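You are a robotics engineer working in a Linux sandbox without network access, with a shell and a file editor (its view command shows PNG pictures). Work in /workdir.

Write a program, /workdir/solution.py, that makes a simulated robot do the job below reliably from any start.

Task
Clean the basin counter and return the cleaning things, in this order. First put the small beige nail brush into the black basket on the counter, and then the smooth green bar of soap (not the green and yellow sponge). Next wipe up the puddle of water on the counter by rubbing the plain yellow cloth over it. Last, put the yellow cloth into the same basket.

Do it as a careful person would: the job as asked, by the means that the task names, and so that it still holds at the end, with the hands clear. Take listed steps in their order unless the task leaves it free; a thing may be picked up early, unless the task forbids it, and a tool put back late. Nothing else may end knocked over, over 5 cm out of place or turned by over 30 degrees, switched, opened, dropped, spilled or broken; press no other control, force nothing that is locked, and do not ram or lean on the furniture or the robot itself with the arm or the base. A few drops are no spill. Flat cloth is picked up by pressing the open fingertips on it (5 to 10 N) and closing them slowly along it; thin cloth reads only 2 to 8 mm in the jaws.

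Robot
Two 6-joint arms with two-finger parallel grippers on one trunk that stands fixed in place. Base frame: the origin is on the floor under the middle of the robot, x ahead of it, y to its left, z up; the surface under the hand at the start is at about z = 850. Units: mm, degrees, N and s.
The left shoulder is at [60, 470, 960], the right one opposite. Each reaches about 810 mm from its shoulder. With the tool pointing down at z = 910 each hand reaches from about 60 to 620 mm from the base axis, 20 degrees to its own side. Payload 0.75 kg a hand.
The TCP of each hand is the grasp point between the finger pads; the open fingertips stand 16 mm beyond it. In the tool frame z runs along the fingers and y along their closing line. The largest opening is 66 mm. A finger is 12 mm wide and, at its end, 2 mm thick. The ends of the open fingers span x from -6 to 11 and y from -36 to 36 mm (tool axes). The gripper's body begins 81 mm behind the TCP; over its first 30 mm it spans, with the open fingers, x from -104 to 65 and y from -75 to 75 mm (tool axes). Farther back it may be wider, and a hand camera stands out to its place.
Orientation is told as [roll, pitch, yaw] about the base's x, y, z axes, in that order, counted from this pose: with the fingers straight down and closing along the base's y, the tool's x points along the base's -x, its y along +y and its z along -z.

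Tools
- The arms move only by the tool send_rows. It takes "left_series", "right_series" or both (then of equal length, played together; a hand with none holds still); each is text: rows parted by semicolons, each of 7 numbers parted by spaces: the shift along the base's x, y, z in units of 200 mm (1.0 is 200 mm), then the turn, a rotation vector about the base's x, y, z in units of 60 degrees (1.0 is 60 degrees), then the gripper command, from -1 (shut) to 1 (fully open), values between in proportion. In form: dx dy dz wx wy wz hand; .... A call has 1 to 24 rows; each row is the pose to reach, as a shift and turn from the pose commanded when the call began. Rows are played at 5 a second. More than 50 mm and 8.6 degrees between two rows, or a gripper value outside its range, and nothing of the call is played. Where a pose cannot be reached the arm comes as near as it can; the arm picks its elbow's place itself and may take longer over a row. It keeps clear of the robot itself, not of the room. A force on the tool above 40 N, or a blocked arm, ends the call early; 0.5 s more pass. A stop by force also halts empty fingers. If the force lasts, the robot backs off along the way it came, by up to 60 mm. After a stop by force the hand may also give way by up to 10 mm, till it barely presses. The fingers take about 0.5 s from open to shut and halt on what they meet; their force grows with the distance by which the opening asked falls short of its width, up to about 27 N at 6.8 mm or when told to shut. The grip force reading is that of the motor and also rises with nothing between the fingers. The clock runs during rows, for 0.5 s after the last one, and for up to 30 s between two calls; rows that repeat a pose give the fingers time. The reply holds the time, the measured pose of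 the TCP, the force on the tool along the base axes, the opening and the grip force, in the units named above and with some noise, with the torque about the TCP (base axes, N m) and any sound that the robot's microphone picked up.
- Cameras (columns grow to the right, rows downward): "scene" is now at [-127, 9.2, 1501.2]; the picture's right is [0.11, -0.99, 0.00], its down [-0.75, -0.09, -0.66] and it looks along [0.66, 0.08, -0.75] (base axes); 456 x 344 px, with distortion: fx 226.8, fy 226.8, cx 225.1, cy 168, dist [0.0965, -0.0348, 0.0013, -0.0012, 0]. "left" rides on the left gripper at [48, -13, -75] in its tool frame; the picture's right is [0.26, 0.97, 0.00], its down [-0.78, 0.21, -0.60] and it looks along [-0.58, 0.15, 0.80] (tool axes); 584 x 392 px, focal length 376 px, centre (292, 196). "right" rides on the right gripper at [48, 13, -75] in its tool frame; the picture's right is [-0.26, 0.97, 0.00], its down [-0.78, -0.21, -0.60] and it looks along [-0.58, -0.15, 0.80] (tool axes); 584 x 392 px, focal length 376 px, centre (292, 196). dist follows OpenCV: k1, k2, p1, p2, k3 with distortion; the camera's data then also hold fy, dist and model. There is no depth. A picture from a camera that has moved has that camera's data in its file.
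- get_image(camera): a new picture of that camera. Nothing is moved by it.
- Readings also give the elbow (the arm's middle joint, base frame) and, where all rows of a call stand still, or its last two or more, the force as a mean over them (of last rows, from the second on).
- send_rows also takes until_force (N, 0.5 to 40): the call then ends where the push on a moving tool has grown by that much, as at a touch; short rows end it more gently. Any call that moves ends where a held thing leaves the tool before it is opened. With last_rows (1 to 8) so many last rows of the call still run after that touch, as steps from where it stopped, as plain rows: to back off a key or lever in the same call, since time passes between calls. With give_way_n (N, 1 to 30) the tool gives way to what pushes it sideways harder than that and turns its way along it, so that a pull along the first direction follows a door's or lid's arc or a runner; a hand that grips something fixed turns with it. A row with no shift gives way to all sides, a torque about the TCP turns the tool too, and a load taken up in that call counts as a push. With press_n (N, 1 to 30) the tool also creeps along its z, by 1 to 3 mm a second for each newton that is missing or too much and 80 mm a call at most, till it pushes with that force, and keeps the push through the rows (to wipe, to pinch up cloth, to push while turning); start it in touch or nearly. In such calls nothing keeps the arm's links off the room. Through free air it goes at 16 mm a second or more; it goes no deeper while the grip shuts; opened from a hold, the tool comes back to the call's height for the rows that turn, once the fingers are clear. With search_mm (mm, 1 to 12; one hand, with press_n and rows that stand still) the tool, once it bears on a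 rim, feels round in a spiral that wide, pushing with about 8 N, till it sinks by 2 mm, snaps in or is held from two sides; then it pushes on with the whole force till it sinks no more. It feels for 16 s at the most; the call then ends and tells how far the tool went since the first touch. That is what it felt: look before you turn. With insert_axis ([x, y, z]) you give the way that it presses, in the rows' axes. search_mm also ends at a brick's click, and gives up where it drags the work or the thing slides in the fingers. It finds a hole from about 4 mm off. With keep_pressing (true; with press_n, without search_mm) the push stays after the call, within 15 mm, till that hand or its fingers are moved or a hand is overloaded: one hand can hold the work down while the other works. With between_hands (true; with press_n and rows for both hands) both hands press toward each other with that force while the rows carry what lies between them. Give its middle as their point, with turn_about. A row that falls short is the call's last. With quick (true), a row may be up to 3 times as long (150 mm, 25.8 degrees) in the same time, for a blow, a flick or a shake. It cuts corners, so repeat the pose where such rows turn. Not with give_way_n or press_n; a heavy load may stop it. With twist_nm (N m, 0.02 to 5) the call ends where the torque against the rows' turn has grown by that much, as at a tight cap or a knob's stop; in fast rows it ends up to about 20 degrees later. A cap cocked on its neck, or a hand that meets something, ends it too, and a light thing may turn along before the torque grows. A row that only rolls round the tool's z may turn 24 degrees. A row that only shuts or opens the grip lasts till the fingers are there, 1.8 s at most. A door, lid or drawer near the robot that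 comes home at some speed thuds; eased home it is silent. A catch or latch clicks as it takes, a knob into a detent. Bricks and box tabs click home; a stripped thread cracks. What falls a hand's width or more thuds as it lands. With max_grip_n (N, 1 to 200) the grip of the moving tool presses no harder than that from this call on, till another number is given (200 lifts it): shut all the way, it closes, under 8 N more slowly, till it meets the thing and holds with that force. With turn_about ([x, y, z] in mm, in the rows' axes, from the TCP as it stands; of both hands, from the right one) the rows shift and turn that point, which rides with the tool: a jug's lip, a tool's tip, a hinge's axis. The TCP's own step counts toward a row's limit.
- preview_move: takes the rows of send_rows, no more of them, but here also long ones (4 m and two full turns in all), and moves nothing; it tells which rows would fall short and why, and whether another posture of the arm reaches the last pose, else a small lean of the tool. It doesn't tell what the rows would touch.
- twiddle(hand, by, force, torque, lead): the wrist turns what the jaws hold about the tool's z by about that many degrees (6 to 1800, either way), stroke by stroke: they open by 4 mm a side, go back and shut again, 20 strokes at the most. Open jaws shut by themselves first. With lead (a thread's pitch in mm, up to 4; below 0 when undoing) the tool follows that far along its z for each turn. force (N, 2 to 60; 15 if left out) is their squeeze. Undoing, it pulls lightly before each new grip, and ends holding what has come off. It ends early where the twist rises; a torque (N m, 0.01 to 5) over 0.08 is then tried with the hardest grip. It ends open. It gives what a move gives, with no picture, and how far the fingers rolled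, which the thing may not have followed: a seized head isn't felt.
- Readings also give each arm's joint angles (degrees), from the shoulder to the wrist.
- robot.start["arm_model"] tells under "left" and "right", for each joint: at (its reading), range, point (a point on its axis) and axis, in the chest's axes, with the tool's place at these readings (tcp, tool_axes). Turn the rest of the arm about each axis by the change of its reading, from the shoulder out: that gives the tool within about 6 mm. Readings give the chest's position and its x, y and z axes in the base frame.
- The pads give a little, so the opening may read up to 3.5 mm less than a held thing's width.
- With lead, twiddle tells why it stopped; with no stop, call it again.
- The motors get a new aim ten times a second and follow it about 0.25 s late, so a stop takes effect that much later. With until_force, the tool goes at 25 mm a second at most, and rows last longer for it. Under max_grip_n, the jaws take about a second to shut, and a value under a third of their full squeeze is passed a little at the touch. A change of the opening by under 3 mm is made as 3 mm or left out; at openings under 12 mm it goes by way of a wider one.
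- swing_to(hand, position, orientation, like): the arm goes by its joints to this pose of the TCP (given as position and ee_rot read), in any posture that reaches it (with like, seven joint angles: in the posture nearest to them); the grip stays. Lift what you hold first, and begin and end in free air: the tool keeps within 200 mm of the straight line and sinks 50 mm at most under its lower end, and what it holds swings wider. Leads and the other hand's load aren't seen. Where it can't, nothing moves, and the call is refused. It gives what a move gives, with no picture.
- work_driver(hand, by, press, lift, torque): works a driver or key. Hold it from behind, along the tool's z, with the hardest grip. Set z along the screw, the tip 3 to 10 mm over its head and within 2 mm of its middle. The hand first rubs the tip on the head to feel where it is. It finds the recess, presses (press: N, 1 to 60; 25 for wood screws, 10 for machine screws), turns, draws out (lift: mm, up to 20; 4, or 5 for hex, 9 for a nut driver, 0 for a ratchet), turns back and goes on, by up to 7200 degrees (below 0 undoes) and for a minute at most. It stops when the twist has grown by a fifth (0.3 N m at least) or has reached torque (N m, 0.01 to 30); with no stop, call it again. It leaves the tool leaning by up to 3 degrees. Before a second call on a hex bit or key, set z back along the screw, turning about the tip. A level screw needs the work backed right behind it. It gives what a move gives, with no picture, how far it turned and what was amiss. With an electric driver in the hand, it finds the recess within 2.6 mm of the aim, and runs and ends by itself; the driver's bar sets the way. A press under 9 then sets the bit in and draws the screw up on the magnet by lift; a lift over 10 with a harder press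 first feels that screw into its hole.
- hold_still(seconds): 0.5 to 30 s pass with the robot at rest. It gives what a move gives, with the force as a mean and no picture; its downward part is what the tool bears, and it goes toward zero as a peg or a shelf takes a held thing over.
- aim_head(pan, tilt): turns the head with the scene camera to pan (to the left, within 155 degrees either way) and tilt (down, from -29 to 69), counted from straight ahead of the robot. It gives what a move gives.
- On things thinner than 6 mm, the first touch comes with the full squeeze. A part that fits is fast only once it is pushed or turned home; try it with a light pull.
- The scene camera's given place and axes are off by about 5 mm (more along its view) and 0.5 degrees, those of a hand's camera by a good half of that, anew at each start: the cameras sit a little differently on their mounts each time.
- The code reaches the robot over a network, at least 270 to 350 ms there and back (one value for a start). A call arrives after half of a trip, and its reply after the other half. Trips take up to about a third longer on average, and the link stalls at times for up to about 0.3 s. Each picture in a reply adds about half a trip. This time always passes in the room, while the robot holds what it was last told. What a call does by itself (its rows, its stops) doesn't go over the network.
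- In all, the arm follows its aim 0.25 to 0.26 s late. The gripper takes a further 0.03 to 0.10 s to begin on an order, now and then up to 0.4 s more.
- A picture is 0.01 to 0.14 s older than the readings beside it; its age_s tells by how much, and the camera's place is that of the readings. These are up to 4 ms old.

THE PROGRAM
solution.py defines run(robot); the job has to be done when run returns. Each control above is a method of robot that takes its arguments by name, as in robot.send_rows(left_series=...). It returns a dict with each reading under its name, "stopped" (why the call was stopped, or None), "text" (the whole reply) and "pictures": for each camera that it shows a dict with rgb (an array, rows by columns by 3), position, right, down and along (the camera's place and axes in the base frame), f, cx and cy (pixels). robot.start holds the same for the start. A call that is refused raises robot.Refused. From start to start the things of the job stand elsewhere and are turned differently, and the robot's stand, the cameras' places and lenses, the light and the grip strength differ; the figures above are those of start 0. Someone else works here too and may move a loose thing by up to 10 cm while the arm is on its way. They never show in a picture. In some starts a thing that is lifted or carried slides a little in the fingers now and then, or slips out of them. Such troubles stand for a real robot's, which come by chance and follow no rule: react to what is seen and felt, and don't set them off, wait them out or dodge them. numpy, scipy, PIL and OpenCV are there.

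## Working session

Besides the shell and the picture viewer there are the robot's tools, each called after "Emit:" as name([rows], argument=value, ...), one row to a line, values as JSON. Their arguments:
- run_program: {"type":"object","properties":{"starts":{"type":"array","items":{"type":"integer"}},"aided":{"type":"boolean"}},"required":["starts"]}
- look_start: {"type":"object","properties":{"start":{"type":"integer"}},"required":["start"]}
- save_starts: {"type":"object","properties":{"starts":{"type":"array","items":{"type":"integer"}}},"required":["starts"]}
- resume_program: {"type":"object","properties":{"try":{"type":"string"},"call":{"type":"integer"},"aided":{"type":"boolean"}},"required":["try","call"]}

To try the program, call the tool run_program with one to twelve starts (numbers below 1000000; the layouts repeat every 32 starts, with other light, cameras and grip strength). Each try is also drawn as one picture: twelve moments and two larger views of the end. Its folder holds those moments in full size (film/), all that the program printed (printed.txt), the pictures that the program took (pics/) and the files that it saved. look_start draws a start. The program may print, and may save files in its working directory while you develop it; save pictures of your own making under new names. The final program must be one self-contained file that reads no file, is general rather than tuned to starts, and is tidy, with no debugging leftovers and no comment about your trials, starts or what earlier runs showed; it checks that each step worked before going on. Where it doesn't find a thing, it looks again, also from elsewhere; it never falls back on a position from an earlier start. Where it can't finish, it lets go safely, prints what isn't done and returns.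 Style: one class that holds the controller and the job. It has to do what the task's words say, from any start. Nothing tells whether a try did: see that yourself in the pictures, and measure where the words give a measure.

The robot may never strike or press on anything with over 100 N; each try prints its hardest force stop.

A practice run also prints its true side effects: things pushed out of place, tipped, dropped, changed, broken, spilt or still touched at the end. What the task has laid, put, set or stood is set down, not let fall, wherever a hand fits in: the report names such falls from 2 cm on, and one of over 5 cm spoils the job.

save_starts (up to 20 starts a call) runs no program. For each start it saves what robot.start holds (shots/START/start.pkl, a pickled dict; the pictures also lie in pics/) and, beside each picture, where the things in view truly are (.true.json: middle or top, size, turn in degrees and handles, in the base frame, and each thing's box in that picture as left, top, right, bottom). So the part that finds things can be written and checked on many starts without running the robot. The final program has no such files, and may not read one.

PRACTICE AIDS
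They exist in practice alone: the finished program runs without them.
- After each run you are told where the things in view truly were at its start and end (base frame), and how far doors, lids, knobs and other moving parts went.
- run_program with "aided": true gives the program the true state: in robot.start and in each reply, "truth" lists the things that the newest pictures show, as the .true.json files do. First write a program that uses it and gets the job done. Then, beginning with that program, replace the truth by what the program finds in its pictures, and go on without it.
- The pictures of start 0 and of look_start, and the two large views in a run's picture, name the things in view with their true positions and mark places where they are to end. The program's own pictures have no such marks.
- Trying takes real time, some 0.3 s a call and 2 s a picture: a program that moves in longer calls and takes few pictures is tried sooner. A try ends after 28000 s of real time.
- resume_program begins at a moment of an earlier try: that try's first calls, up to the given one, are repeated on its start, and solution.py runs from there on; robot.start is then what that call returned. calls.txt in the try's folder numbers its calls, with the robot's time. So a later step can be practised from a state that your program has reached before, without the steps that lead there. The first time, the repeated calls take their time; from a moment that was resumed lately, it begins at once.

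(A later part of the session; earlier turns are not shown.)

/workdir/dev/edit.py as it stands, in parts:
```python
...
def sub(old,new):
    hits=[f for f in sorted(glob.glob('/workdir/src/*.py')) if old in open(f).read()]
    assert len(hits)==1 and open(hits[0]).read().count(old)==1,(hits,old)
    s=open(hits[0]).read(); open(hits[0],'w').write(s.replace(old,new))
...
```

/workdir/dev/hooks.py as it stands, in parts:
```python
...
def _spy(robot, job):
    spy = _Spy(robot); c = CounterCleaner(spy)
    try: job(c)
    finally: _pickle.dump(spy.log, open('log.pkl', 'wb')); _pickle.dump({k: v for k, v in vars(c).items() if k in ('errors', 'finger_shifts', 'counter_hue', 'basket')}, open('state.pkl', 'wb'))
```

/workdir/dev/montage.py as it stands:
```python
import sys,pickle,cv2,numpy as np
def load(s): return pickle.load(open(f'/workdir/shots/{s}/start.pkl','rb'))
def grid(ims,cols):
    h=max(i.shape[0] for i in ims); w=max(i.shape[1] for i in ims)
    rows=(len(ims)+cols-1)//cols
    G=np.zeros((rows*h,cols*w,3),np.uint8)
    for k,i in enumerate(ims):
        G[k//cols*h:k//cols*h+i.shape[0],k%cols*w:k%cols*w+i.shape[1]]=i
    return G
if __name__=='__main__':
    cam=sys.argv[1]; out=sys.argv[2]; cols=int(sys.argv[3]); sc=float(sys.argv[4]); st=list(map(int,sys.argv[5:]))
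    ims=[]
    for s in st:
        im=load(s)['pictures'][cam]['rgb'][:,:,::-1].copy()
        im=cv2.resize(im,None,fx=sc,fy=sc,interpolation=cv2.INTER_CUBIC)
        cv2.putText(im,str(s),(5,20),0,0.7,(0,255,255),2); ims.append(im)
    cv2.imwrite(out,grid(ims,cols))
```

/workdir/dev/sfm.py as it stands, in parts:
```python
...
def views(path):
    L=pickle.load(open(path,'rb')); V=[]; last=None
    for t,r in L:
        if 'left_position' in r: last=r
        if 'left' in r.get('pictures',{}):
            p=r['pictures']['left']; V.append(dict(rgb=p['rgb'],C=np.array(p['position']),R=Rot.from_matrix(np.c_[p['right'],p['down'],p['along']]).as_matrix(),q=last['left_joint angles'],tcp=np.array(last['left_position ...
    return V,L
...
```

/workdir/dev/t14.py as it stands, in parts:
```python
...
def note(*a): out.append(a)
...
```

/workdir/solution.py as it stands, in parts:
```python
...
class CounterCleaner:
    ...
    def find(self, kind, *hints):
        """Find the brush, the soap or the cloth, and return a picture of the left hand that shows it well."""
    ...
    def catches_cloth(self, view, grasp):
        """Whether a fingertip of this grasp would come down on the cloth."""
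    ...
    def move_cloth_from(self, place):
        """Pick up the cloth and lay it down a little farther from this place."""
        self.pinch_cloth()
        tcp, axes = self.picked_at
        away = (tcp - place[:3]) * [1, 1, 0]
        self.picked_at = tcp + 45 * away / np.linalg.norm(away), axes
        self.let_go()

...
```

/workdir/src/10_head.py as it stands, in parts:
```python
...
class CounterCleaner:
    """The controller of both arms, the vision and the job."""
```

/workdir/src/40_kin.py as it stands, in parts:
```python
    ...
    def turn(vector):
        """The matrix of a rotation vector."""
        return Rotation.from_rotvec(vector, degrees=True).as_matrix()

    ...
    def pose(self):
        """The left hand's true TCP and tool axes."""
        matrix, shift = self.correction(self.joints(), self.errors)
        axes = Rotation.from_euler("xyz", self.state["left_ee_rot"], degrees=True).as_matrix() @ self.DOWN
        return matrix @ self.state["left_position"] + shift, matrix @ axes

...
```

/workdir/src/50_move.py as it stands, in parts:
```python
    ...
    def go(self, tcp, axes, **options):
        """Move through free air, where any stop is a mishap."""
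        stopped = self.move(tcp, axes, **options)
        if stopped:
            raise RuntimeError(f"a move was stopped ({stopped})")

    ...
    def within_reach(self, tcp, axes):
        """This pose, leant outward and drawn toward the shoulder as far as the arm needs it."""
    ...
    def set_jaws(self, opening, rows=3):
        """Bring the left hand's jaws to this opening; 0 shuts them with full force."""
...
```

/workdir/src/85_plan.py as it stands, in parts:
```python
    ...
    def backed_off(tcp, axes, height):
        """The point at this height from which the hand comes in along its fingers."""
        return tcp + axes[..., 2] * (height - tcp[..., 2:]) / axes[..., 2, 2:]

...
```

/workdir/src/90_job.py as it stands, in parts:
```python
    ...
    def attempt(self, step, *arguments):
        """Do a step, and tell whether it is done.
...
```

```bash
cd /workdir && cat src/88_act.py
```

```text
    # ------------------------------------------------------------------ looking for things

    def look_at(self, target, distance=330.0, heading=None, pitch=-5.0, roll=0.0):
        """Bring the left hand's camera over a point and take a picture."""
        heading = self.bearing(target) if heading is None else heading
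        self.go(*self.vantage(np.r_[target[:2], self.TOP], heading, distance, pitch, roll))
        return self.look("left")

    def survey(self):
        """Look over the counter from many postures, and calibrate the left arm on these pictures."""
        self.state = self.robot.aim_head(pan=35, tilt=48)
        views = []
        for sideways, nearer in ((0, 0), (-90, 20), (-180, 20)):
            views += [self.look_at((x, y + sideways), distance - nearer, *lean) for x, y, distance, *lean in self.SURVEY]
            if self.calibrate(views[-2 * len(self.SURVEY):]):
                return
        raise RuntimeError("the arm could not calibrate itself on the counter")

    def candidates(self, rough_places):
        """Points worth a close look: those that the head camera suggests, then others all over the counter."""
        for aside in (None, *self.LOOKOUTS):
            if aside:
                self.go(aside, self.attitude(self.bearing(aside), 10))
            yield from rough_places(self.look("scene"))[:2]
        if self.basket is not None:
            yield self.basket
        yield from map(np.array, self.SEARCH)

    def find(self, kind, *hints):
        """Find the brush, the soap or the cloth, and return a picture of the left hand that shows it well."""
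        for point in chain(hints, self.candidates(lambda view: [middle for middle, _ in self.sightings(view, kind)])):
            for _ in range(3):
                view = self.look_at(point)
                seen = self.sightings(view, kind)
                if not seen:
                    break
                point, aimed = seen[0][0], point
                if np.linalg.norm(point[:2] - aimed[:2]) < 40:
                    return view
        raise RuntimeError(f"the {kind} is nowhere to be seen")

    def find_basket(self):
        """Find the basket and measure it."""
        for point in self.candidates(lambda view: self.guess_basket(view)[:1]):
            if self.inspect_basket(point):
                return
        raise RuntimeError("the basket is nowhere to be seen")

    def inspect_basket(self, guess):
        """Measure the basket and note what covers its floor; return the picture, or None without a basket."""
        for _ in range(3):
            self.go(*self.vantage(np.r_[guess[:2], self.TOP + 50], self.bearing(guess), 420))
            view = self.look("left")
            place = self.measure_basket(view)
            if place is None:
                return None
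            guess, aimed = place, guess
            if np.linalg.norm(place[:2] - aimed[:2]) < 70:
                break
        self.basket, self.basket_picture = place, self.look("scene")
        floor = self.placed(np.array(list(product(range(-126, 127, 9), range(-90, 91, 9), [18]))), place)
        covered = cv2.blur((view.free & ~self.coloured(view, "basket")).astype(np.float32), (7, 7))
        spots = self.pixels(view, floor).astype(np.float32)[None]
        self.occupied = floor[cv2.remap(covered, spots, None, cv2.INTER_LINEAR)[0] > 0.6]
        return view

    def basket_moved(self):
        """Whether the basket's outline has changed in the head camera's view since it was measured."""
        views = self.basket_picture, self.look("scene")
        hull = self.silhouette(views[0], self.rings(self.SHAPES["basket"]), self.basket)
        near = cv2.fillConvexPoly(np.zeros(views[0].free.shape, np.uint8), hull.astype(np.int32), 1)
        things = np.any([self.coloured(view, kind) for view in views for kind in self.AREAS], axis=0)
        unclear = self.morph(things | ~views[0].free | ~views[1].free, cv2.MORPH_DILATE, 7)
        changed = (self.morph(near, cv2.MORPH_DILATE, 25) & ~unclear & (np.abs(views[0].light - views[1].light) > 0.6)
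                   & (self.coloured(views[0], "basket") != self.coloured(views[1], "basket")))
        self.note("basket change", self.morph(changed, cv2.MORPH_OPEN, 3).sum(), near.sum())
        return self.morph(changed, cv2.MORPH_OPEN, 3).sum() > 0.045 * near.sum()

    def find_puddle(self):
        """The counter's points under the puddle, as the left hand's camera measures them."""
        def rough_places(view):
            puddle = self.puddle(view)
            return [] if puddle is None else [puddle.mean(axis=0)]
        for point in self.candidates(rough_places):
            for _ in range(3):
                puddle = self.puddle(self.look_at(point, 300))
                if puddle is None:
                    break
                point, aimed = puddle.mean(axis=0), point
                if np.linalg.norm(point[:2] - aimed[:2]) < 30:
                    return puddle
        raise RuntimeError("the puddle is nowhere to be seen")

    # ------------------------------------------------------------------ picking and placing

    def holding(self, kind):
        low, high = self.WIDTHS[kind]
        return self.jaws["left"] == -1 and low < self.width() < high

    def clutter(self, view, kind):
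        """Points of the other things that a view shows, at a height at which they would be in the fingers' way."""
        others = np.any([self.coloured(view, other) for other in self.AREAS], axis=0)
        others &= ~self.morph(self.sightings(view, kind)[0][1], cv2.MORPH_DILATE, 7)
        return self.on_plane(view, np.argwhere(others[::6, ::6])[:, ::-1] * 6, self.TOP + 18)

    def catches_cloth(self, view, grasp):
        """Whether a fingertip of this grasp would come down on the cloth."""
        for _, mask in self.sightings(view, "cloth")[:1]:
            cloth = self.on_plane(view, np.argwhere(mask[::3, ::3])[:, ::-1] * 3, self.TOP + 12)
            gap = self.gaps(grasp.tcp[None], grasp.axes[None], cloth, self.PAD, np.array([grasp.opening]))[0]
            self.note("cloth gap", round(gap, 1))
            return gap < 3
        return False

    def straddle(self, kind):
        """Bring the open fingers down on both sides of the brush or the soap; return the grasp.

        First the thing is slid to where it can be grasped, and the cloth is moved out of the fingers'
        way. Just above the thing it is measured once more. Where that disagrees, it was moved or
        lies otherwise than thought, and it is measured anew from both pictures.
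        """
        views, doubts = [self.find(kind)], 0
        for round_number in range(8):
            thing = self.measure(kind, *views)
            if thing is None:
                raise RuntimeError(f"the {kind} is not where it was seen")
            clutter, close = self.clutter(views[0], kind), []
            grasp = self.plan_grasp(thing, clutter)
            if grasp is None:
                self.slide(*self.plan_slide(thing, clutter))
            elif round_number < 4 and self.catches_cloth(views[0], grasp):
                self.move_cloth_from(thing.place)
            else:
                self.come_in(grasp.tcp - 50 * grasp.axes[:, 2], grasp.axes, self.CARRY)
                close = [self.look("left")]
                place = self.measure_again(thing, *close, max(0.75 - 0.25 * doubts, 0.3))
                if self.same_place(thing.place, place, 8 + 2 * doubts):
                    break
                doubts += 1
                self.back_out(self.CARRY)
            views = [self.find(kind, thing.place), *close]
        else:
            raise RuntimeError(f"the {kind} does not come to lie where it can be grasped")
        grasp.tcp = grasp.tcp + np.r_[place[:2] - thing.place[:2], 0]
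        self.set_jaws(grasp.opening)
        if self.ease(grasp.tcp - 2 * grasp.on_ground * grasp.axes[:, 2], grasp.axes) > 10:
            self.blocked.append((grasp.tcp, grasp.axes))
            raise RuntimeError(f"the fingers met something beside the {kind}")
        return grasp

    def slide(self, tcp, axes, shift):
        """Press the shut fingertips on a thing at this pose, and draw it along."""
        self.set_jaws(0)
        self.come_in(tcp, axes, self.CARRY)
        self.play([[0] * 6] * 8, press_n=4)
        self.go(self.pose()[0] + shift, axes, step=4, press_n=4)
        self.back_out(self.CARRY)
        self.set_jaws(self.OPENING)
        self.find_basket()

    def move_cloth_from(self, place):
        """Pick up the cloth and lay it down a little farther from this place."""
        self.pinch_cloth()
        tcp, axes = self.picked_at
        away = (tcp - place[:3]) * [1, 1, 0]
        self.picked_at = tcp + 45 * away / np.linalg.norm(away), axes
        self.let_go()

    def pick(self, kind):
        """Pick up the brush or the soap and lift it; return the grasp."""
        grasp = self.straddle(kind)
        self.picked_at = grasp.tcp + [0, 0, 2], grasp.axes
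        if grasp.on_ground:
            self.press_and_shut(3, 8)
        else:
            self.set_jaws(0, rows=5)
        if not self.holding(kind):
            raise RuntimeError(f"the fingers missed the {kind}")
        self.back_out(self.CARRY)
        return grasp

    def pinch_cloth(self):
        """Press the open fingertips on the middle of the cloth, pinch it and lift it."""
        for _ in range(4):
            tcp, axes = self.plan_pinch(self.find("cloth"))
            self.come_in(tcp - 70 * axes[:, 2], axes, self.CARRY)
            close = self.look("left")
            column, row = self.pixels(close, tcp - [0, 0, 10]).round().astype(int)
            self.note("cloth under", self.coloured(close, "cloth")[max(row - 50, 0):row + 60, column - 70:column + 70].mean())
            if self.coloured(close, "cloth")[max(row - 50, 0):row + 60, column - 70:column + 70].mean() > 0.6:
                break
            self.back_out(self.CARRY)
        else:
            raise RuntimeError("the cloth does not keep its place")
        self.ease(tcp, axes)
        self.picked_at = tcp + [0, 0, 15], axes
        self.press_and_shut(6, 14)
        self.back_out(self.CARRY)
        if not self.cloth_in_hand():
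            self.blocked.append((tcp, axes))
            raise RuntimeError("the fingers missed the cloth")

    def cloth_in_hand(self):
        """Whether the jaws hold something and the left camera sees yellow round their tips."""
        view = self.look("left")
        column, row = self.pixels(view, self.pose()[0] + [0, 0, -30]).round().astype(int)
        share = self.coloured(view, "cloth")[:max(row, 0) + 40, column - 100:column + 100].mean()
        self.note("cloth in hand", self.width(), share, column, row)
        return self.holding("cloth") and share > 0.1

    def set_in_basket(self, kind, grasp):
        """Carry what the hand holds over the basket, lower it till it rests on the floor, and let go."""
        tcp, axes = self.plan_placing(kind, grasp)
        hover = self.hover_height(kind)
        self.rise(hover)
        self.go(self.backed_off(tcp, axes, hover), axes, step=25, within=5.0)
        if not self.holding(kind):
            raise RuntimeError(f"the {kind} slipped out")
        if self.basket_moved():
            raise RuntimeError("the basket was moved")
        self.go(tcp - 65 * axes[:, 2], axes, step=15)
        if self.ease(tcp, axes) > 45:
            raise RuntimeError(f"the {kind} met something on its way down")
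        self.set_jaws(grasp.opening, rows=5)
        self.back_out(self.CARRY)
        self.set_jaws(self.OPENING)

    def let_go(self):
        """Set what the hand holds back where it was picked up, lift the hand clear and open it."""
        for _ in range(3):
            with suppress(RuntimeError, self.robot.Refused):
                if self.jaws["left"] == -1 and self.width() > self.WIDTHS["cloth"][0]:
                    if np.linalg.norm(self.pose()[0] - self.picked_at[0]) > 30:
                        self.back_out(self.CARRY)
                        self.come_in(*self.picked_at, self.CARRY)
                    self.set_jaws(self.OPENING)
                self.back_out(self.CARRY)
                break
        self.set_jaws(self.OPENING)
```

```bash
cd /workdir && cat src/89_wipe.py src/90_job.py dev/hooks.py dev/full.py dev/drop.py dev/forceslide.py dev/build.sh
```

```text
    # ------------------------------------------------------------------ wiping

    def glance(self, pose):
        """A picture of the right hand's camera from this pose, after which that hand makes room again."""
        self.go(*pose, hand="right")
        view = self.look("right")
        self.go(pose[0] + [0, -200, 40], pose[1], hand="right")
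        return view

    def set_watch(self, puddle):
        """Choose where the right hand's camera watches the puddle from, and note how far off it maps it."""
        middle = puddle.mean(axis=0)
        self.go(self.LOOKOUTS[1], self.attitude(0, 10))
        for heading, distance in ((80, 400), (65, 380), (95, 430)):
            pose = self.vantage(middle, heading, distance, 15, hand="right")
            seen = self.puddle(self.glance(pose))
            if seen is not None and np.linalg.norm(seen.mean(axis=0) - middle) < 90:
                self.watch = SimpleNamespace(pose=pose, middle=middle, offset=seen.mean(axis=0) - middle)
                return
        raise RuntimeError("the right hand's camera does not see the puddle")

    def water_left(self):
        """The wet points round where the puddle was."""
        wet, shown = self.water(self.glance(self.watch.pose))
        points = self.map_points(np.stack(np.indices(wet.shape)[::-1], -1)) - self.watch.offset
        distance = np.linalg.norm(points - self.watch.middle, axis=2)
        self.note("water", (wet & (distance < 130)).sum(), shown[distance < 60].mean().round(2))
        if shown[distance < 60].mean() < 0.8:
            raise RuntimeError("the wiped place is hidden from the right hand's camera")
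        return points[wet & (distance < 130)]

    def lean_to_reach(self, point):
        """Tool axes, leant outward no more than needed, with which the hand gets to a point and up from it."""
        outward = self.turn([0, 0, self.bearing(point)])[:, 0]
        for lean in range(0, 41, 5):
            axes = self.turn(np.cross(outward, [0, 0, lean])) @ self.attitude(0)
            if all(self.posture(tcp, axes) is not None for tcp in (point, self.backed_off(point, axes, self.CARRY))):
                return axes
        raise RuntimeError(f"the left hand cannot reach {np.round(point)}")

    def rub(self, wet):
        """Press the cloth on the counter and rub it to and fro over these points, along the counter's edge."""
        low, high = wet.min(axis=0), wet.max(axis=0)
        lanes = np.linspace(low[0], high[0], 2 * int((high[0] - low[0]) / 30 + 1) + 1)
        ends = high[1] + 25, low[1] - 25
        axes = self.lean_to_reach(np.array([high[0] + 5, ends[1] - 5, self.TOP + 22]))
        self.note("rub lean", np.degrees(np.arccos(-axes[2, 2])).round(), low.round(), high.round())
        self.come_in(np.array([lanes[0], ends[0], self.TOP + 22]), axes, self.CARRY)
        self.play([[0] * 6] * 8, press_n=self.WIPE_FORCE)
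        for i, x in enumerate(np.r_[lanes, lanes[-1]]):
            self.go([x, ends[(i + 1) % 2], self.pose()[0][2]], axes, step=12, press_n=self.WIPE_FORCE)
            self.note("rub", self.pose()[0].round(1))
            if not self.holding("cloth"):
                raise RuntimeError("the cloth slipped out")
        self.back_out(self.CARRY)

    def wipe(self):
        """Rub the cloth over the puddle till no water is seen any more."""
        if self.watch is None:
            self.wet = self.find_puddle()
            self.set_watch(self.wet)
        self.pinch_cloth()
        for _ in range(5):
            self.rub(self.wet)
            self.go(self.backed_off(*self.picked_at, self.CARRY), self.attitude(0))
            wet = self.water_left()
            if len(wet) < 30:
                return
            self.wet = wet
        raise RuntimeError("water is still left")

    # ------------------------------------------------------------------ the job

    def check_in_basket(self, kind):
        """Look into the basket, and see that the thing lies wholly within its rim."""
        view = self.inspect_basket(self.basket)
        rim = self.TOP + self.SHAPES["basket"][-1][3]
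        for middle, mask in self.sightings(view, kind) if view else []:
            within_rim = self.in_basket(self.on_plane(view, np.argwhere(mask)[:, ::-1], rim), 3)
            self.note("within rim", within_rim.mean())
            if self.in_basket(middle, 20) and within_rim.mean() > 0.97:
                return
        raise RuntimeError(f"the {kind} is not seen in the basket")

    def put_away(self, kind):
        """Put the brush or the soap into the basket."""
        self.set_in_basket(kind, self.pick(kind))
        self.check_in_basket(kind)

    def put_cloth_away(self):
        """Put the cloth into the basket."""
        if not self.holding("cloth"):
            self.pinch_cloth()
        grasp = SimpleNamespace(opening=self.OPENING, pitch=0.0, held=np.array([(0, 0, 55.0)]))
        self.set_in_basket("cloth", grasp)
        self.check_in_basket("cloth")

    def attempt(self, step, *arguments):
        """Do a step, and tell whether it is done.

        After a mishap the hand lets go safely, the basket is measured again, and the step begins anew.
        """
        for tries in range(self.TRIES):
            try:
                if tries and self.basket is not None:
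                    self.find_basket()
                step(*arguments)
                return True
            except Exception as mishap:
                print(f"Mishap: {mishap}.")
                self.note("MISHAP", repr(mishap))
                self.let_go()
        return False

    def run(self):
        """Do the steps in their order, and stop at one that cannot be done."""
        steps = [("look over the counter", self.survey),
                 ("find the basket", self.find_basket),
                 ("put the nail brush into the basket", self.put_away, "brush"),
                 ("put the soap into the basket", self.put_away, "soap"),
                 ("wipe up the puddle", self.wipe),
                 ("put the cloth into the basket", self.put_cloth_away)]
        while steps and self.attempt(*steps[0][1:]):
            steps.pop(0)
        print("Not done: " + "; ".join(step[0] for step in steps) + "." if steps else "All done.")


import pickle as _pickle
class _Spy:
    def __init__(s, robot):
        s._r = robot; s.start = robot.start; s.Refused = robot.Refused; s.log = [('start', robot.start)]; s.out = open('moves.txt', 'w'); s.notes = []
    def __getattr__(s, name):
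        def call(**kw):
            import sys
            f = sys._getframe(1); names = []
            while f and len(names) < 7:
                names.append(f.f_code.co_name); f = f.f_back
            tag = '<'.join([n for n in names if n not in ('play', 'move', 'look', 'run', '<module>', '<listcomp>', '<lambda>')][:2])
            l = getattr(s._r, name)(**kw); l['kw'] = kw; s.log.append((tag, l)); h = 'right' if 'right_series' in kw else 'left'
            if 'left_position' in l:
                print(len(s.log) - 1, tag, h[0], l['clock'], l[h + '_position'], l[h + '_ee_rot'], 'F', l[h + '_wrist_force'], 'w', l[h + '_gripper_width'], l[h + '_finger_force'], 'q3', l[h + '_joint angles'][3], {k: v for k, v in kw.items() if 'series' not in k} or '', (l['stopped'] or '')[:90],
                      [x for x in l['text'].split('\n') if not x.startswith(('left_', 'right_', 'chest', 'head', 'clock')) and 'allow a turn' not in x] or '', file=s.out, flush=True)
            return l
        return call
def _note(self, *a):
    print('   #', len(self.robot.log) - 1, *a, file=self.robot.out, flush=True)
CounterCleaner.note = _note
def _spy(robot, job):
    spy = _Spy(robot); c = CounterCleaner(spy)
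    try: job(c)
    finally: _pickle.dump(spy.log, open('log.pkl', 'wb')); _pickle.dump({k: v for k, v in vars(c).items() if k in ('errors', 'finger_shifts', 'counter_hue', 'basket')}, open('state.pkl', 'wb'))
def run(robot): _spy(robot,lambda c: c.run())
_sib=CounterCleaner.set_in_basket
def _slip(self):
    self.set_jaws(self.OPENING,rows=1); self.set_jaws(0); raise RuntimeError('test drop')
def _dropper(self,kind,grasp):
    done=self.__dict__.setdefault('_done',set())
    if kind not in done and kind in KINDS:
        done.add(kind)
        rng=np.random.default_rng(int(abs(self.robot.start['left_position'][0])*1000)+len(done))
        f=rng.choice(FRACS)
        tcp,axes=self.plan_placing(kind,grasp); hover=self.hover_height(kind); self.rise(hover)
        goal=self.backed_off(tcp,axes,hover); now,ax=self.pose()
        self.note('TEST DROP',kind,f); print('test drop',kind,f)
        if f==1: self.go(goal,axes)
        else: self.go(*self.within_reach(now+f*(goal-now),self.turn([rng.uniform(-12,12),rng.uniform(-12,12),0])@ax))
        _slip(self)
    return _sib(self,kind,grasp)
CounterCleaner.set_in_basket=_dropper
KINDS=('brush','cloth'); FRACS=[0,0.3,0.55,1]
def run(robot): _spy(robot,lambda c: c.run())
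_pg=CounterCleaner.plan_grasp
def _forced(self,thing,clutter):
    done=self.__dict__.setdefault('_done',set())
    if thing.kind not in done and len(self.robot.log)>0 and not (thing.kind=='brush' and abs(thing.place[0]-421)<12):
        done.add(thing.kind); return None
    return _pg(self,thing,clutter)
CounterCleaner.plan_grasp=_forced
def job(c):
    c.survey(); c.attempt(c.put_away,'brush'); c.attempt(c.put_away,'soap')
def run(robot): _spy(robot,job)
cd /workdir; cat src/*.py dev/hooks.py ${1:-dev/full.py} > solution.py; python -c "import solution"
```

```bash
cd /workdir && cat dev/edit.py && cat > dev/e26.py <<'EOF'
import sys; sys.path.insert(0,'dev')
from edit import *
sub("""        views, doubts = [self.find(kind)], 0
        for round_number in range(8):
""","""        views, doubts, cloth_moves = [self.find(kind)], 0, 0
        for _ in range(8):
""")
sub("""            elif round_number < 4 and self.catches_cloth(views[0], grasp):
                self.move_cloth_from(thing.place)
""","""            elif cloth_moves < 2 and self.catches_cloth(views[0], grasp):
                self.move_cloth_from(thing.place)
                cloth_moves += 1
""")
EOF
python dev/e26.py && sh dev/build.sh && grep -n "cloth_moves" solution.py
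```

```text
import glob
def sub(old,new):
    hits=[f for f in sorted(glob.glob('/workdir/src/*.py')) if old in open(f).read()]
    assert len(hits)==1 and open(hits[0]).read().count(old)==1,(hits,old)
    s=open(hits[0]).read(); open(hits[0],'w').write(s.replace(old,new))
def method(name,new):
    import re
    for f in sorted(glob.glob('/workdir/src/*.py')):
        s=open(f).read()
        m=re.search(r'((?:    @\w+\n)?    def '+name+r'\(.*?\n)(?=\n    (?:@|def |# ---)|\n*\Z)',s,re.S)
        if m:
            open(f,'w').write(s[:m.start()]+new.lstrip('\n')+s[m.end():]); return
    raise SystemExit('no '+name)
990:        views, doubts, cloth_moves = [self.find(kind)], 0, 0
999:            elif cloth_moves < 2 and self.catches_cloth(views[0], grasp):
1001:                cloth_moves += 1
```

Emit:
run_program(starts=[50,55,56], aided=true)

```text
start 50: the program ran to its end; ended at 351 s after 157 calls; force stops 0; side effects: none; picture: runs/025_start50/film.png
truly, at the start (base frame, mm): nail brush middle [321.0, 393.0, 867.0], turned -35.0 degrees; cleaning basket top [412.0, 656.0, 854.0], turned -87.0 degrees; bar of soap middle [606.0, 234.0, 865.0], turned -60.0 degrees; yellow duster middle [417.0, 268.0, 865.0], its own corners [[361.0, 261.0, 851.0], [428.0, 270.0, 851.0], [545.0, 247.0, 852.0], [392.0, 368.0, 852.0]], 42% lying open; cleaning basket middle [412.0, 656.0, 923.0], turned -87.0 degrees; sponge middle [580.0, 370.0, 866.0]
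truly, at the end (base frame, mm): nail brush middle [391.0, 602.0, 871.0], turned 1.0 degrees; cleaning basket top [412.0, 656.0, 854.0], turned -87.0 degrees; bar of soap middle [407.0, 677.0, 869.0], turned 4.0 degrees; yellow duster middle [412.0, 651.0, 886.0], its own corners [[455.0, 635.0, 855.0], [399.0, 655.0, 883.0], [404.0, 728.0, 855.0], [420.0, 605.0, 889.0]], 21% lying open; cleaning basket middle [412.0, 656.0, 923.0], turned -87.0 degrees; checked cloth middle [419.0, 790.0, 871.0], its own corners [[519.0, 725.0, 867.0], [312.0, 729.0, 855.0], [329.0, 767.0, 859.0], [526.0, 750.0, 905.0]], 44% lying open
truly, parts that move: top left drawer slides from 0 (shut) to 420 (open) mm: 0 at the start, 0 to 0 on the way, 0 at the end; fan switch turns from 8 (shut) to -8 (open) degrees: 8 at the start, 8 to 8 on the way, 8 at the end; mirror light switch turns from 8 (shut) to -8 (open) degrees: -8 at the start, -8 to -8 on the way, -8 at the end; room light switch turns from 8 (shut) to -8 (open) degrees: -8 at the start, -8 to -8 on the way, -8 at the end; left cupboard door turns from 0 (shut) to 100 (open) degrees: 0 at the start, 0 to 0 on the way, 0 at the end
All done.

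start 55: the program ran to its end; ended at 349 s after 160 calls; force stops 0; side effects: none; picture: runs/025_start55/film.png
truly, at the start (base frame, mm): nail brush middle [428.0, 347.0, 867.0], turned -8.0 degrees; cleaning basket top [402.0, 659.0, 854.0], turned -178.0 degrees; bar of soap middle [576.0, 203.0, 865.0], turned 105.0 degrees; yellow duster middle [417.0, 218.0, 865.0], its own corners [[361.0, 211.0, 851.0], [428.0, 220.0, 851.0], [545.0, 197.0, 852.0], [392.0, 318.0, 852.0]], 42% lying open; cleaning basket middle [402.0, 659.0, 923.0], turned -178.0 degrees
truly, at the end (base frame, mm): nail brush middle [351.0, 643.0, 871.0], turned 92.0 degrees; cleaning basket top [402.0, 659.0, 854.0], turned -178.0 degrees; bar of soap middle [427.0, 644.0, 869.0], turned -88.0 degrees; yellow duster middle [383.0, 651.0, 895.0], its own corners [[325.0, 621.0, 884.0], [378.0, 672.0, 878.0], [393.0, 624.0, 855.0], [381.0, 703.0, 855.0]], 21% lying open; cleaning basket middle [402.0, 659.0, 923.0], turned -178.0 degrees; checked cloth middle [537.0, 650.0, 871.0], its own corners [[469.0, 551.0, 867.0], [477.0, 758.0, 855.0], [515.0, 741.0, 859.0], [494.0, 543.0, 904.0]], 44% lying open
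truly, parts that move: top left drawer slides from 0 (shut) to 420 (open) mm: 0 at the start, 0 to 0 on the way, 0 at the end; fan switch turns from 8 (shut) to -8 (open) degrees: 8 at the start, 8 to 8 on the way, 8 at the end; mirror light switch turns from 8 (shut) to -8 (open) degrees: -8 at the start, -8 to -8 on the way, -8 at the end; room light switch turns from 8 (shut) to -8 (open) degrees: -8 at the start, -8 to -8 on the way, -8 at the end; left cupboard door turns from 0 (shut) to 100 (open) degrees: 0 at the start, 0 to 0 on the way, 0 at the end
All done.

start 56: the program ran to its end; ended at 349 s after 158 calls; force stops 0; side effects: none; picture: runs/025_start56/film.png
truly, at the start (base frame, mm): nail brush middle [476.0, 348.0, 867.0], turned 151.0 degrees; cleaning basket top [439.0, 546.0, 854.0], turned -177.0 degrees; bar of soap middle [614.0, 203.0, 865.0], turned 56.0 degrees; yellow duster middle [466.0, 220.0, 865.0], its own corners [[407.0, 212.0, 851.0], [479.0, 220.0, 851.0], [580.0, 201.0, 877.0], [439.0, 322.0, 851.0]], 43% lying open; cleaning basket middle [439.0, 546.0, 923.0], turned -177.0 degrees
truly, at the end (base frame, mm): nail brush middle [375.0, 531.0, 871.0], turned -178.0 degrees; cleaning basket top [439.0, 546.0, 854.0], turned -177.0 degrees; bar of soap middle [464.0, 585.0, 869.0], turned 94.0 degrees; yellow duster middle [435.0, 556.0, 888.0], its own corners [[395.0, 534.0, 889.0], [468.0, 533.0, 855.0], [424.0, 581.0, 861.0], [371.0, 568.0, 855.0]], 16% lying open; cleaning basket middle [439.0, 546.0, 923.0], turned -177.0 degrees; checked cloth middle [574.0, 539.0, 871.0], its own corners [[509.0, 439.0, 868.0], [512.0, 646.0, 855.0], [550.0, 630.0, 859.0], [534.0, 432.0, 904.0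]], 43% lying open
truly, parts that move: top left drawer slides from 0 (shut) to 420 (open) mm: 0 at the start, 0 to 0 on the way, 0 at the end; glass spray trigger turns from 0 (shut) to 20 (open) degrees: -0 at the start, -0 to -0 on the way, -0 at the end; left cupboard door turns from 0 (shut) to 100 (open) degrees: 0 at the start, 0 to 0 on the way, 0 at the end
All done.
```

View /workdir/runs/025_start55/film.png

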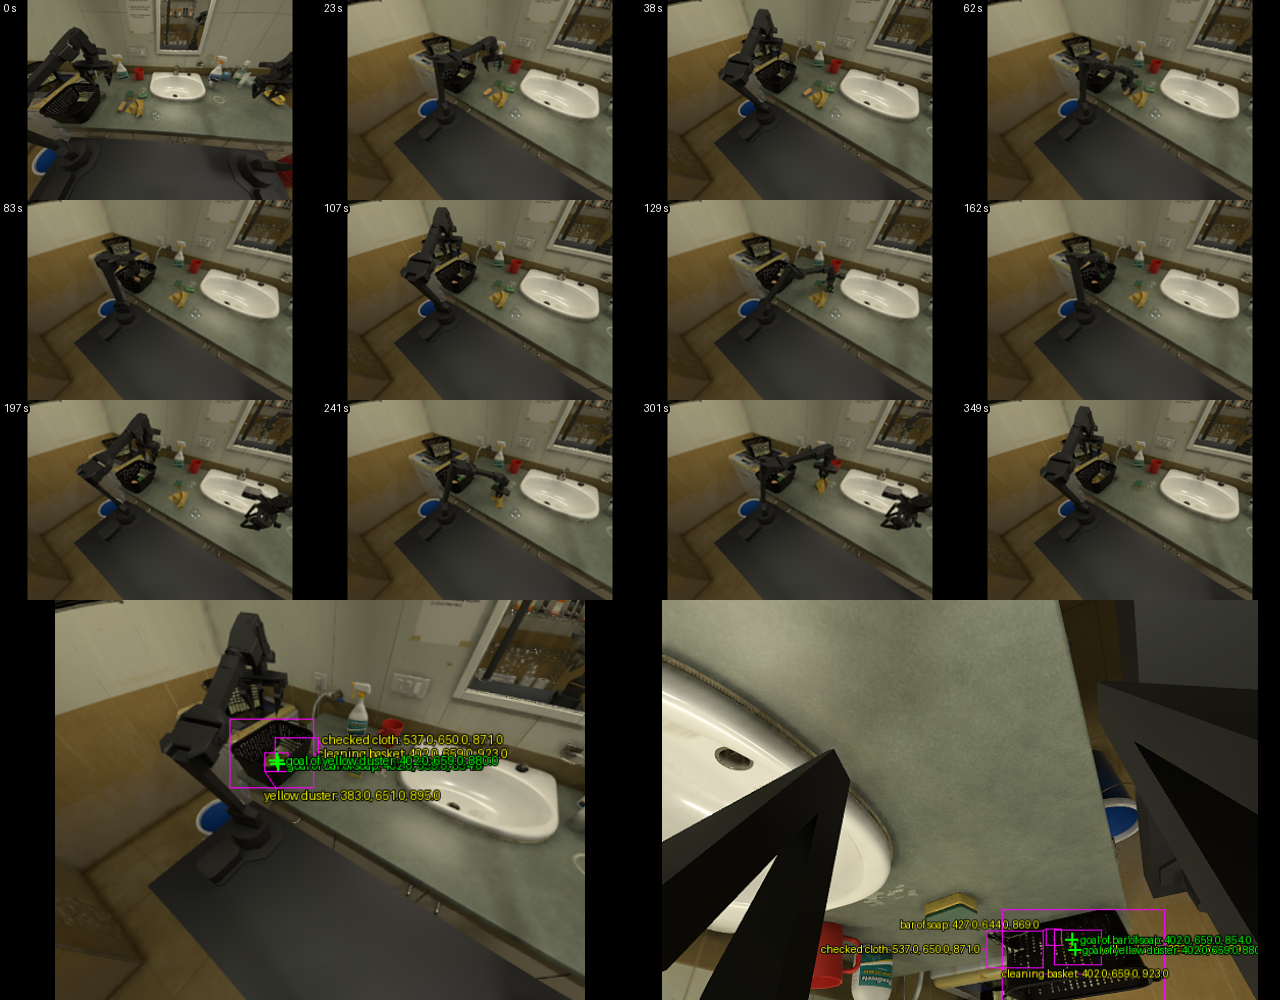

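```bash
cd /workdir && for s in 50 55 56; do echo == $s; grep -E "#.*(cloth gap|water|chosen|MISHAP|basket change)" runs/025_start$s/moves.txt | cut -c1-170; done; cat dev/mv.sh
```

```text
== 50
   # 28 chosen ([322.6, 392.8, 872.8], [12.0, 0.0, -35.0], 'room', [24.0], 'open', 55, 'reach', 312, 'cost', 6)
   # 28 cloth gap 61.7
   # 42 chosen ([391.6, 603.1, 876.8], [0.0, 0.0, 2.0], 'room', [23.0], 'open', 55, 'reach', 460, 'cost', -13)
   # 45 basket change 0 2847
   # 62 chosen ([606.7, 233.4, 868.3], [0.0, -15.0, -61.0], 'room', [155.0], 'open', 66, 'reach', 568, 'cost', 2)
   # 62 cloth gap 35.2
   # 75 chosen ([413.0, 675.0, 875.4], [-0.0, -10.0, 2.0], 'room', [26.0], 'open', 66, 'reach', 454, 'cost', 3)
   # 79 basket change 25 2830
   # 103 chosen ([428.0, 282.9, 870.0], [0.0, 0.0, -30.0], 'room', [99.0], 'open', 66, 'reach', 457, 'cost', -32)
   # 141 water 0 1.0
   # 141 chosen ([413.6, 655.2, 909.0], [0.0, 0.0, 92.0], 'room', [40.0], 'open', 66, 'reach', 565, 'cost', 1)
   # 144 basket change 5 2813
== 55
   # 28 chosen ([430.4, 347.3, 872.8], [0.0, 0.0, -8.0], 'room', [102.0], 'open', 53, 'reach', 428, 'cost', 1)
   # 28 cloth gap 3.7
   # 43 chosen ([352.4, 645.8, 876.8], [0.0, 0.0, 92.0], 'room', [22.0], 'open', 53, 'reach', 448, 'cost', -13)
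   # 46 basket change 0 2712
   # 63 chosen ([580.9, 197.0, 868.3], [0.0, -15.0, -69.0], 'room', [200.0], 'open', 66, 'reach', 563, 'cost', 7)
   # 63 cloth gap 5.0
   # 77 chosen ([431.9, 661.4, 874.8], [-0.0, -10.0, 92.0], 'room', [26.0], 'open', 66, 'reach', 488, 'cost', 5)
   # 82 basket change 0 2720
   # 106 chosen ([428.8, 235.3, 870.0], [0.0, 0.0, 0.0], 'room', [200.0], 'open', 66, 'reach', 479, 'cost', -31)
   # 144 water 0 1.0
   # 144 chosen ([402.1, 659.9, 909.0], [0.0, 0.0, 2.0], 'room', [40.0], 'open', 66, 'reach', 559, 'cost', 0)
   # 147 basket change 0 2706
== 56
   # 28 chosen ([463.2, 342.0, 873.1], [12.0, 15.0, -37.0], 'room', [17.0], 'open', 58, 'reach', 573, 'cost', 27)
   # 28 cloth gap 4.2
   # 41 chosen ([365.7, 521.7, 879.9], [0.0, 10.0, 2.0], 'room', [26.0], 'open', 58, 'reach', 472, 'cost', -8)
   # 44 basket change 0 4906
   # 61 chosen ([610.5, 199.8, 873.4], [-8.0, -20.0, 48.0], 'room', [148.0], 'open', 66, 'reach', 581, 'cost', 25)
   # 61 cloth gap 7.2
   # 75 chosen ([463.2, 584.9, 885.2], [0.0, -30.0, 92.0], 'room', [20.0], 'open', 66, 'reach', 494, 'cost', 14)
   # 78 basket change 5 4889
   # 102 chosen ([468.8, 226.5, 870.0], [0.0, 0.0, -45.0], 'room', [104.0], 'open', 66, 'reach', 514, 'cost', -30)
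   # 140 water 0 1.0
   # 140 chosen ([435.4, 536.6, 909.0], [0.0, 0.0, 2.0], 'room', [40.0], 'open', 66, 'reach', 553, 'cost', 0)
   # 144 basket change 0 4900
# usage: mv.sh run from to
awk -v a=${2:-0} -v b=${3:-9999} '{n=($1=="#")?$2:$1} n>=a && n<=b' /workdir/runs/$1/moves.txt | sed 's/left_//g; s/np.float64//g; s/ q3 [0-9.]*//; s/^ *//; s/  */ /g' | cut -c1-${4:-170}
```

```bash
cd /workdir && ls runs/025_start55/pics | tr '\n' ' '; ls runs/025_start55/film; cat dev/show.py
```

```text
000_left.json 000_left.png 000_right.json 000_right.png 000_scene.json 000_scene.png 003_left.json 003_left.png 006_left.json 006_left.png 008_left.json 008_left.png 011_left.json 011_left.png 013_left.json 013_left.png 016_left.json 016_left.png 018_left.json 018_left.png 021_left.json 021_left.png 023_left.json 023_left.png 026_left.json 026_left.png 027_scene.json 027_scene.png 029_left.json 029_left.png 030_scene.json 030_scene.png 031_scene.json 031_scene.png 033_left.json 033_left.png 041_left.json 041_left.png 057_scene.json 057_scene.png 074_left.json 074_left.png 075_scene.json 075_scene.png 076_scene.json 076_scene.png 078_left.json 078_left.png 086_left.json 086_left.png 102_scene.json 102_scene.png 117_left.json 117_left.png 118_scene.json 118_scene.png 119_scene.json 119_scene.png 121_left.json 121_left.png 125_right.json 125_right.png 127_scene.json 127_scene.png 129_left.json 129_left.png 136_left.json 136_left.png 149_left.json 149_left.png 173_right.json 173_right.png 177_scene.json 177_scene.png 190_left.json 190_left.png 191_scene.json 191_scene.png 00_0s.png
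01_23s.png
02_38s.png
03_62s.png
04_83s.png
05_107s.png
06_129s.png
07_162s.png
08_197s.png
09_241s.png
10_301s.png
11_349s.png
import pickle,sys,cv2,numpy as np
sys.path.insert(0,'/workdir/dev')
from montage import grid
run=sys.argv[1]; cols=int(sys.argv[2]); sc=float(sys.argv[3]); sel=sys.argv[4:]
L=pickle.load(open(run+'/log.pkl','rb')); ims=[]
for i,(t,r) in enumerate(L):
    for c,p in r.get('pictures',{}).items():
        if i==0 or (sel and c not in sel and str(i) not in sel and not any('-' in x and int(x.split('-')[0])<=i<=int(x.split('-')[1]) for x in sel)): continue
        im=p['rgb'][:,:,::-1].copy()
        if c=='scene': im=cv2.resize(im,(520,392),interpolation=cv2.INTER_CUBIC)
        im=(255*(im/255.)**.75).astype(np.uint8)
        im=cv2.resize(im,None,fx=sc,fy=sc,interpolation=cv2.INTER_AREA if sc<1 else cv2.INTER_CUBIC)
        cv2.putText(im,f'{i} {t}',(3,14),0,.45,(0,255,255),1); ims.append(im)
cv2.imwrite('/workdir/dev/m1.png',grid(ims,cols))
```

```bash
cd /workdir && python - <<'EOF'
import cv2,numpy as np
P='runs/025_start55/pics/'
ims=[cv2.imread(P+n) for n in ('121_left.png','125_right.png','173_right.png','018_left.png')]
ims=[(255*(i/255.)**.8).astype(np.uint8) for i in ims]
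cv2.imwrite('dev/m1.png',np.vstack([np.hstack(ims[:2]),np.hstack(ims[2:])]))
EOF
```

```text
(no output)
```

View /workdir/dev/m1.png

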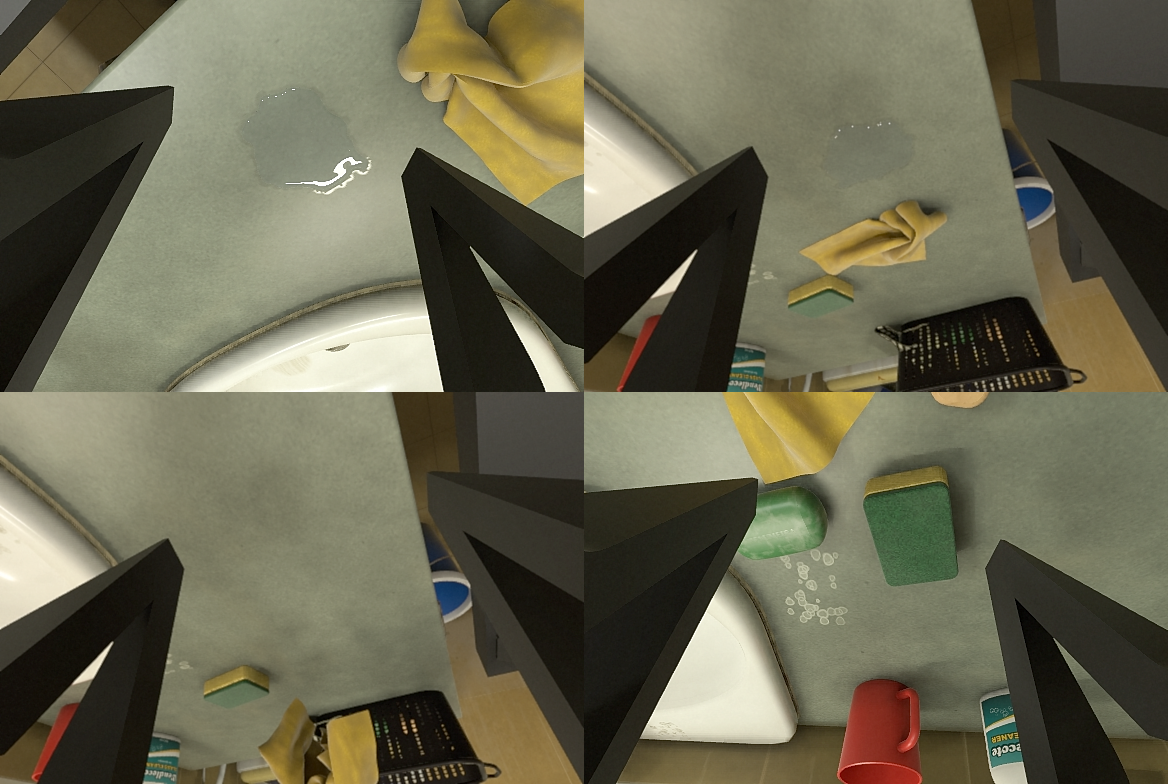

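```bash
cd /workdir && cat > dev/drop3.py <<'EOF'
_bo=CounterCleaner.back_out
_pick=CounterCleaner.pick
def _pick2(self,kind):
    self._kind=kind
    return _pick(self,kind)
def _back(self,height):
    done=self.__dict__.setdefault('_done',set()); kind=getattr(self,'_kind',None)
    import sys
    if kind and kind not in done and sys._getframe(1).f_code.co_name=='pick':
        done.add(kind)
        rng=np.random.default_rng(int(abs(self.robot.start['left_position'][0])*1000)+len(done)+SEED)
        tcp,axes=self.pose(); h=rng.uniform(950,1050)
        self.go(*self.within_reach(self.backed_off(tcp,axes,h)+np.r_[rng.uniform(-25,25,2),0],self.turn([rng.uniform(-15,15),rng.uniform(-15,15),0])@axes))
        self.note('TEST DROP',kind,h)
        self.set_jaws(self.OPENING,rows=1); self.set_jaws(0)
    return _bo(self,height)
CounterCleaner.back_out=_back; CounterCleaner.pick=_pick2
SEED=0
def job(c):
    c.attempt(c.survey); c.attempt(c.find_basket); print(c.attempt(c.put_away,'brush'), c.attempt(c.put_away,'soap'))
def run(robot): _spy(robot,job)
EOF
sh dev/build.sh dev/drop3.py
```

```text
(no output)
```

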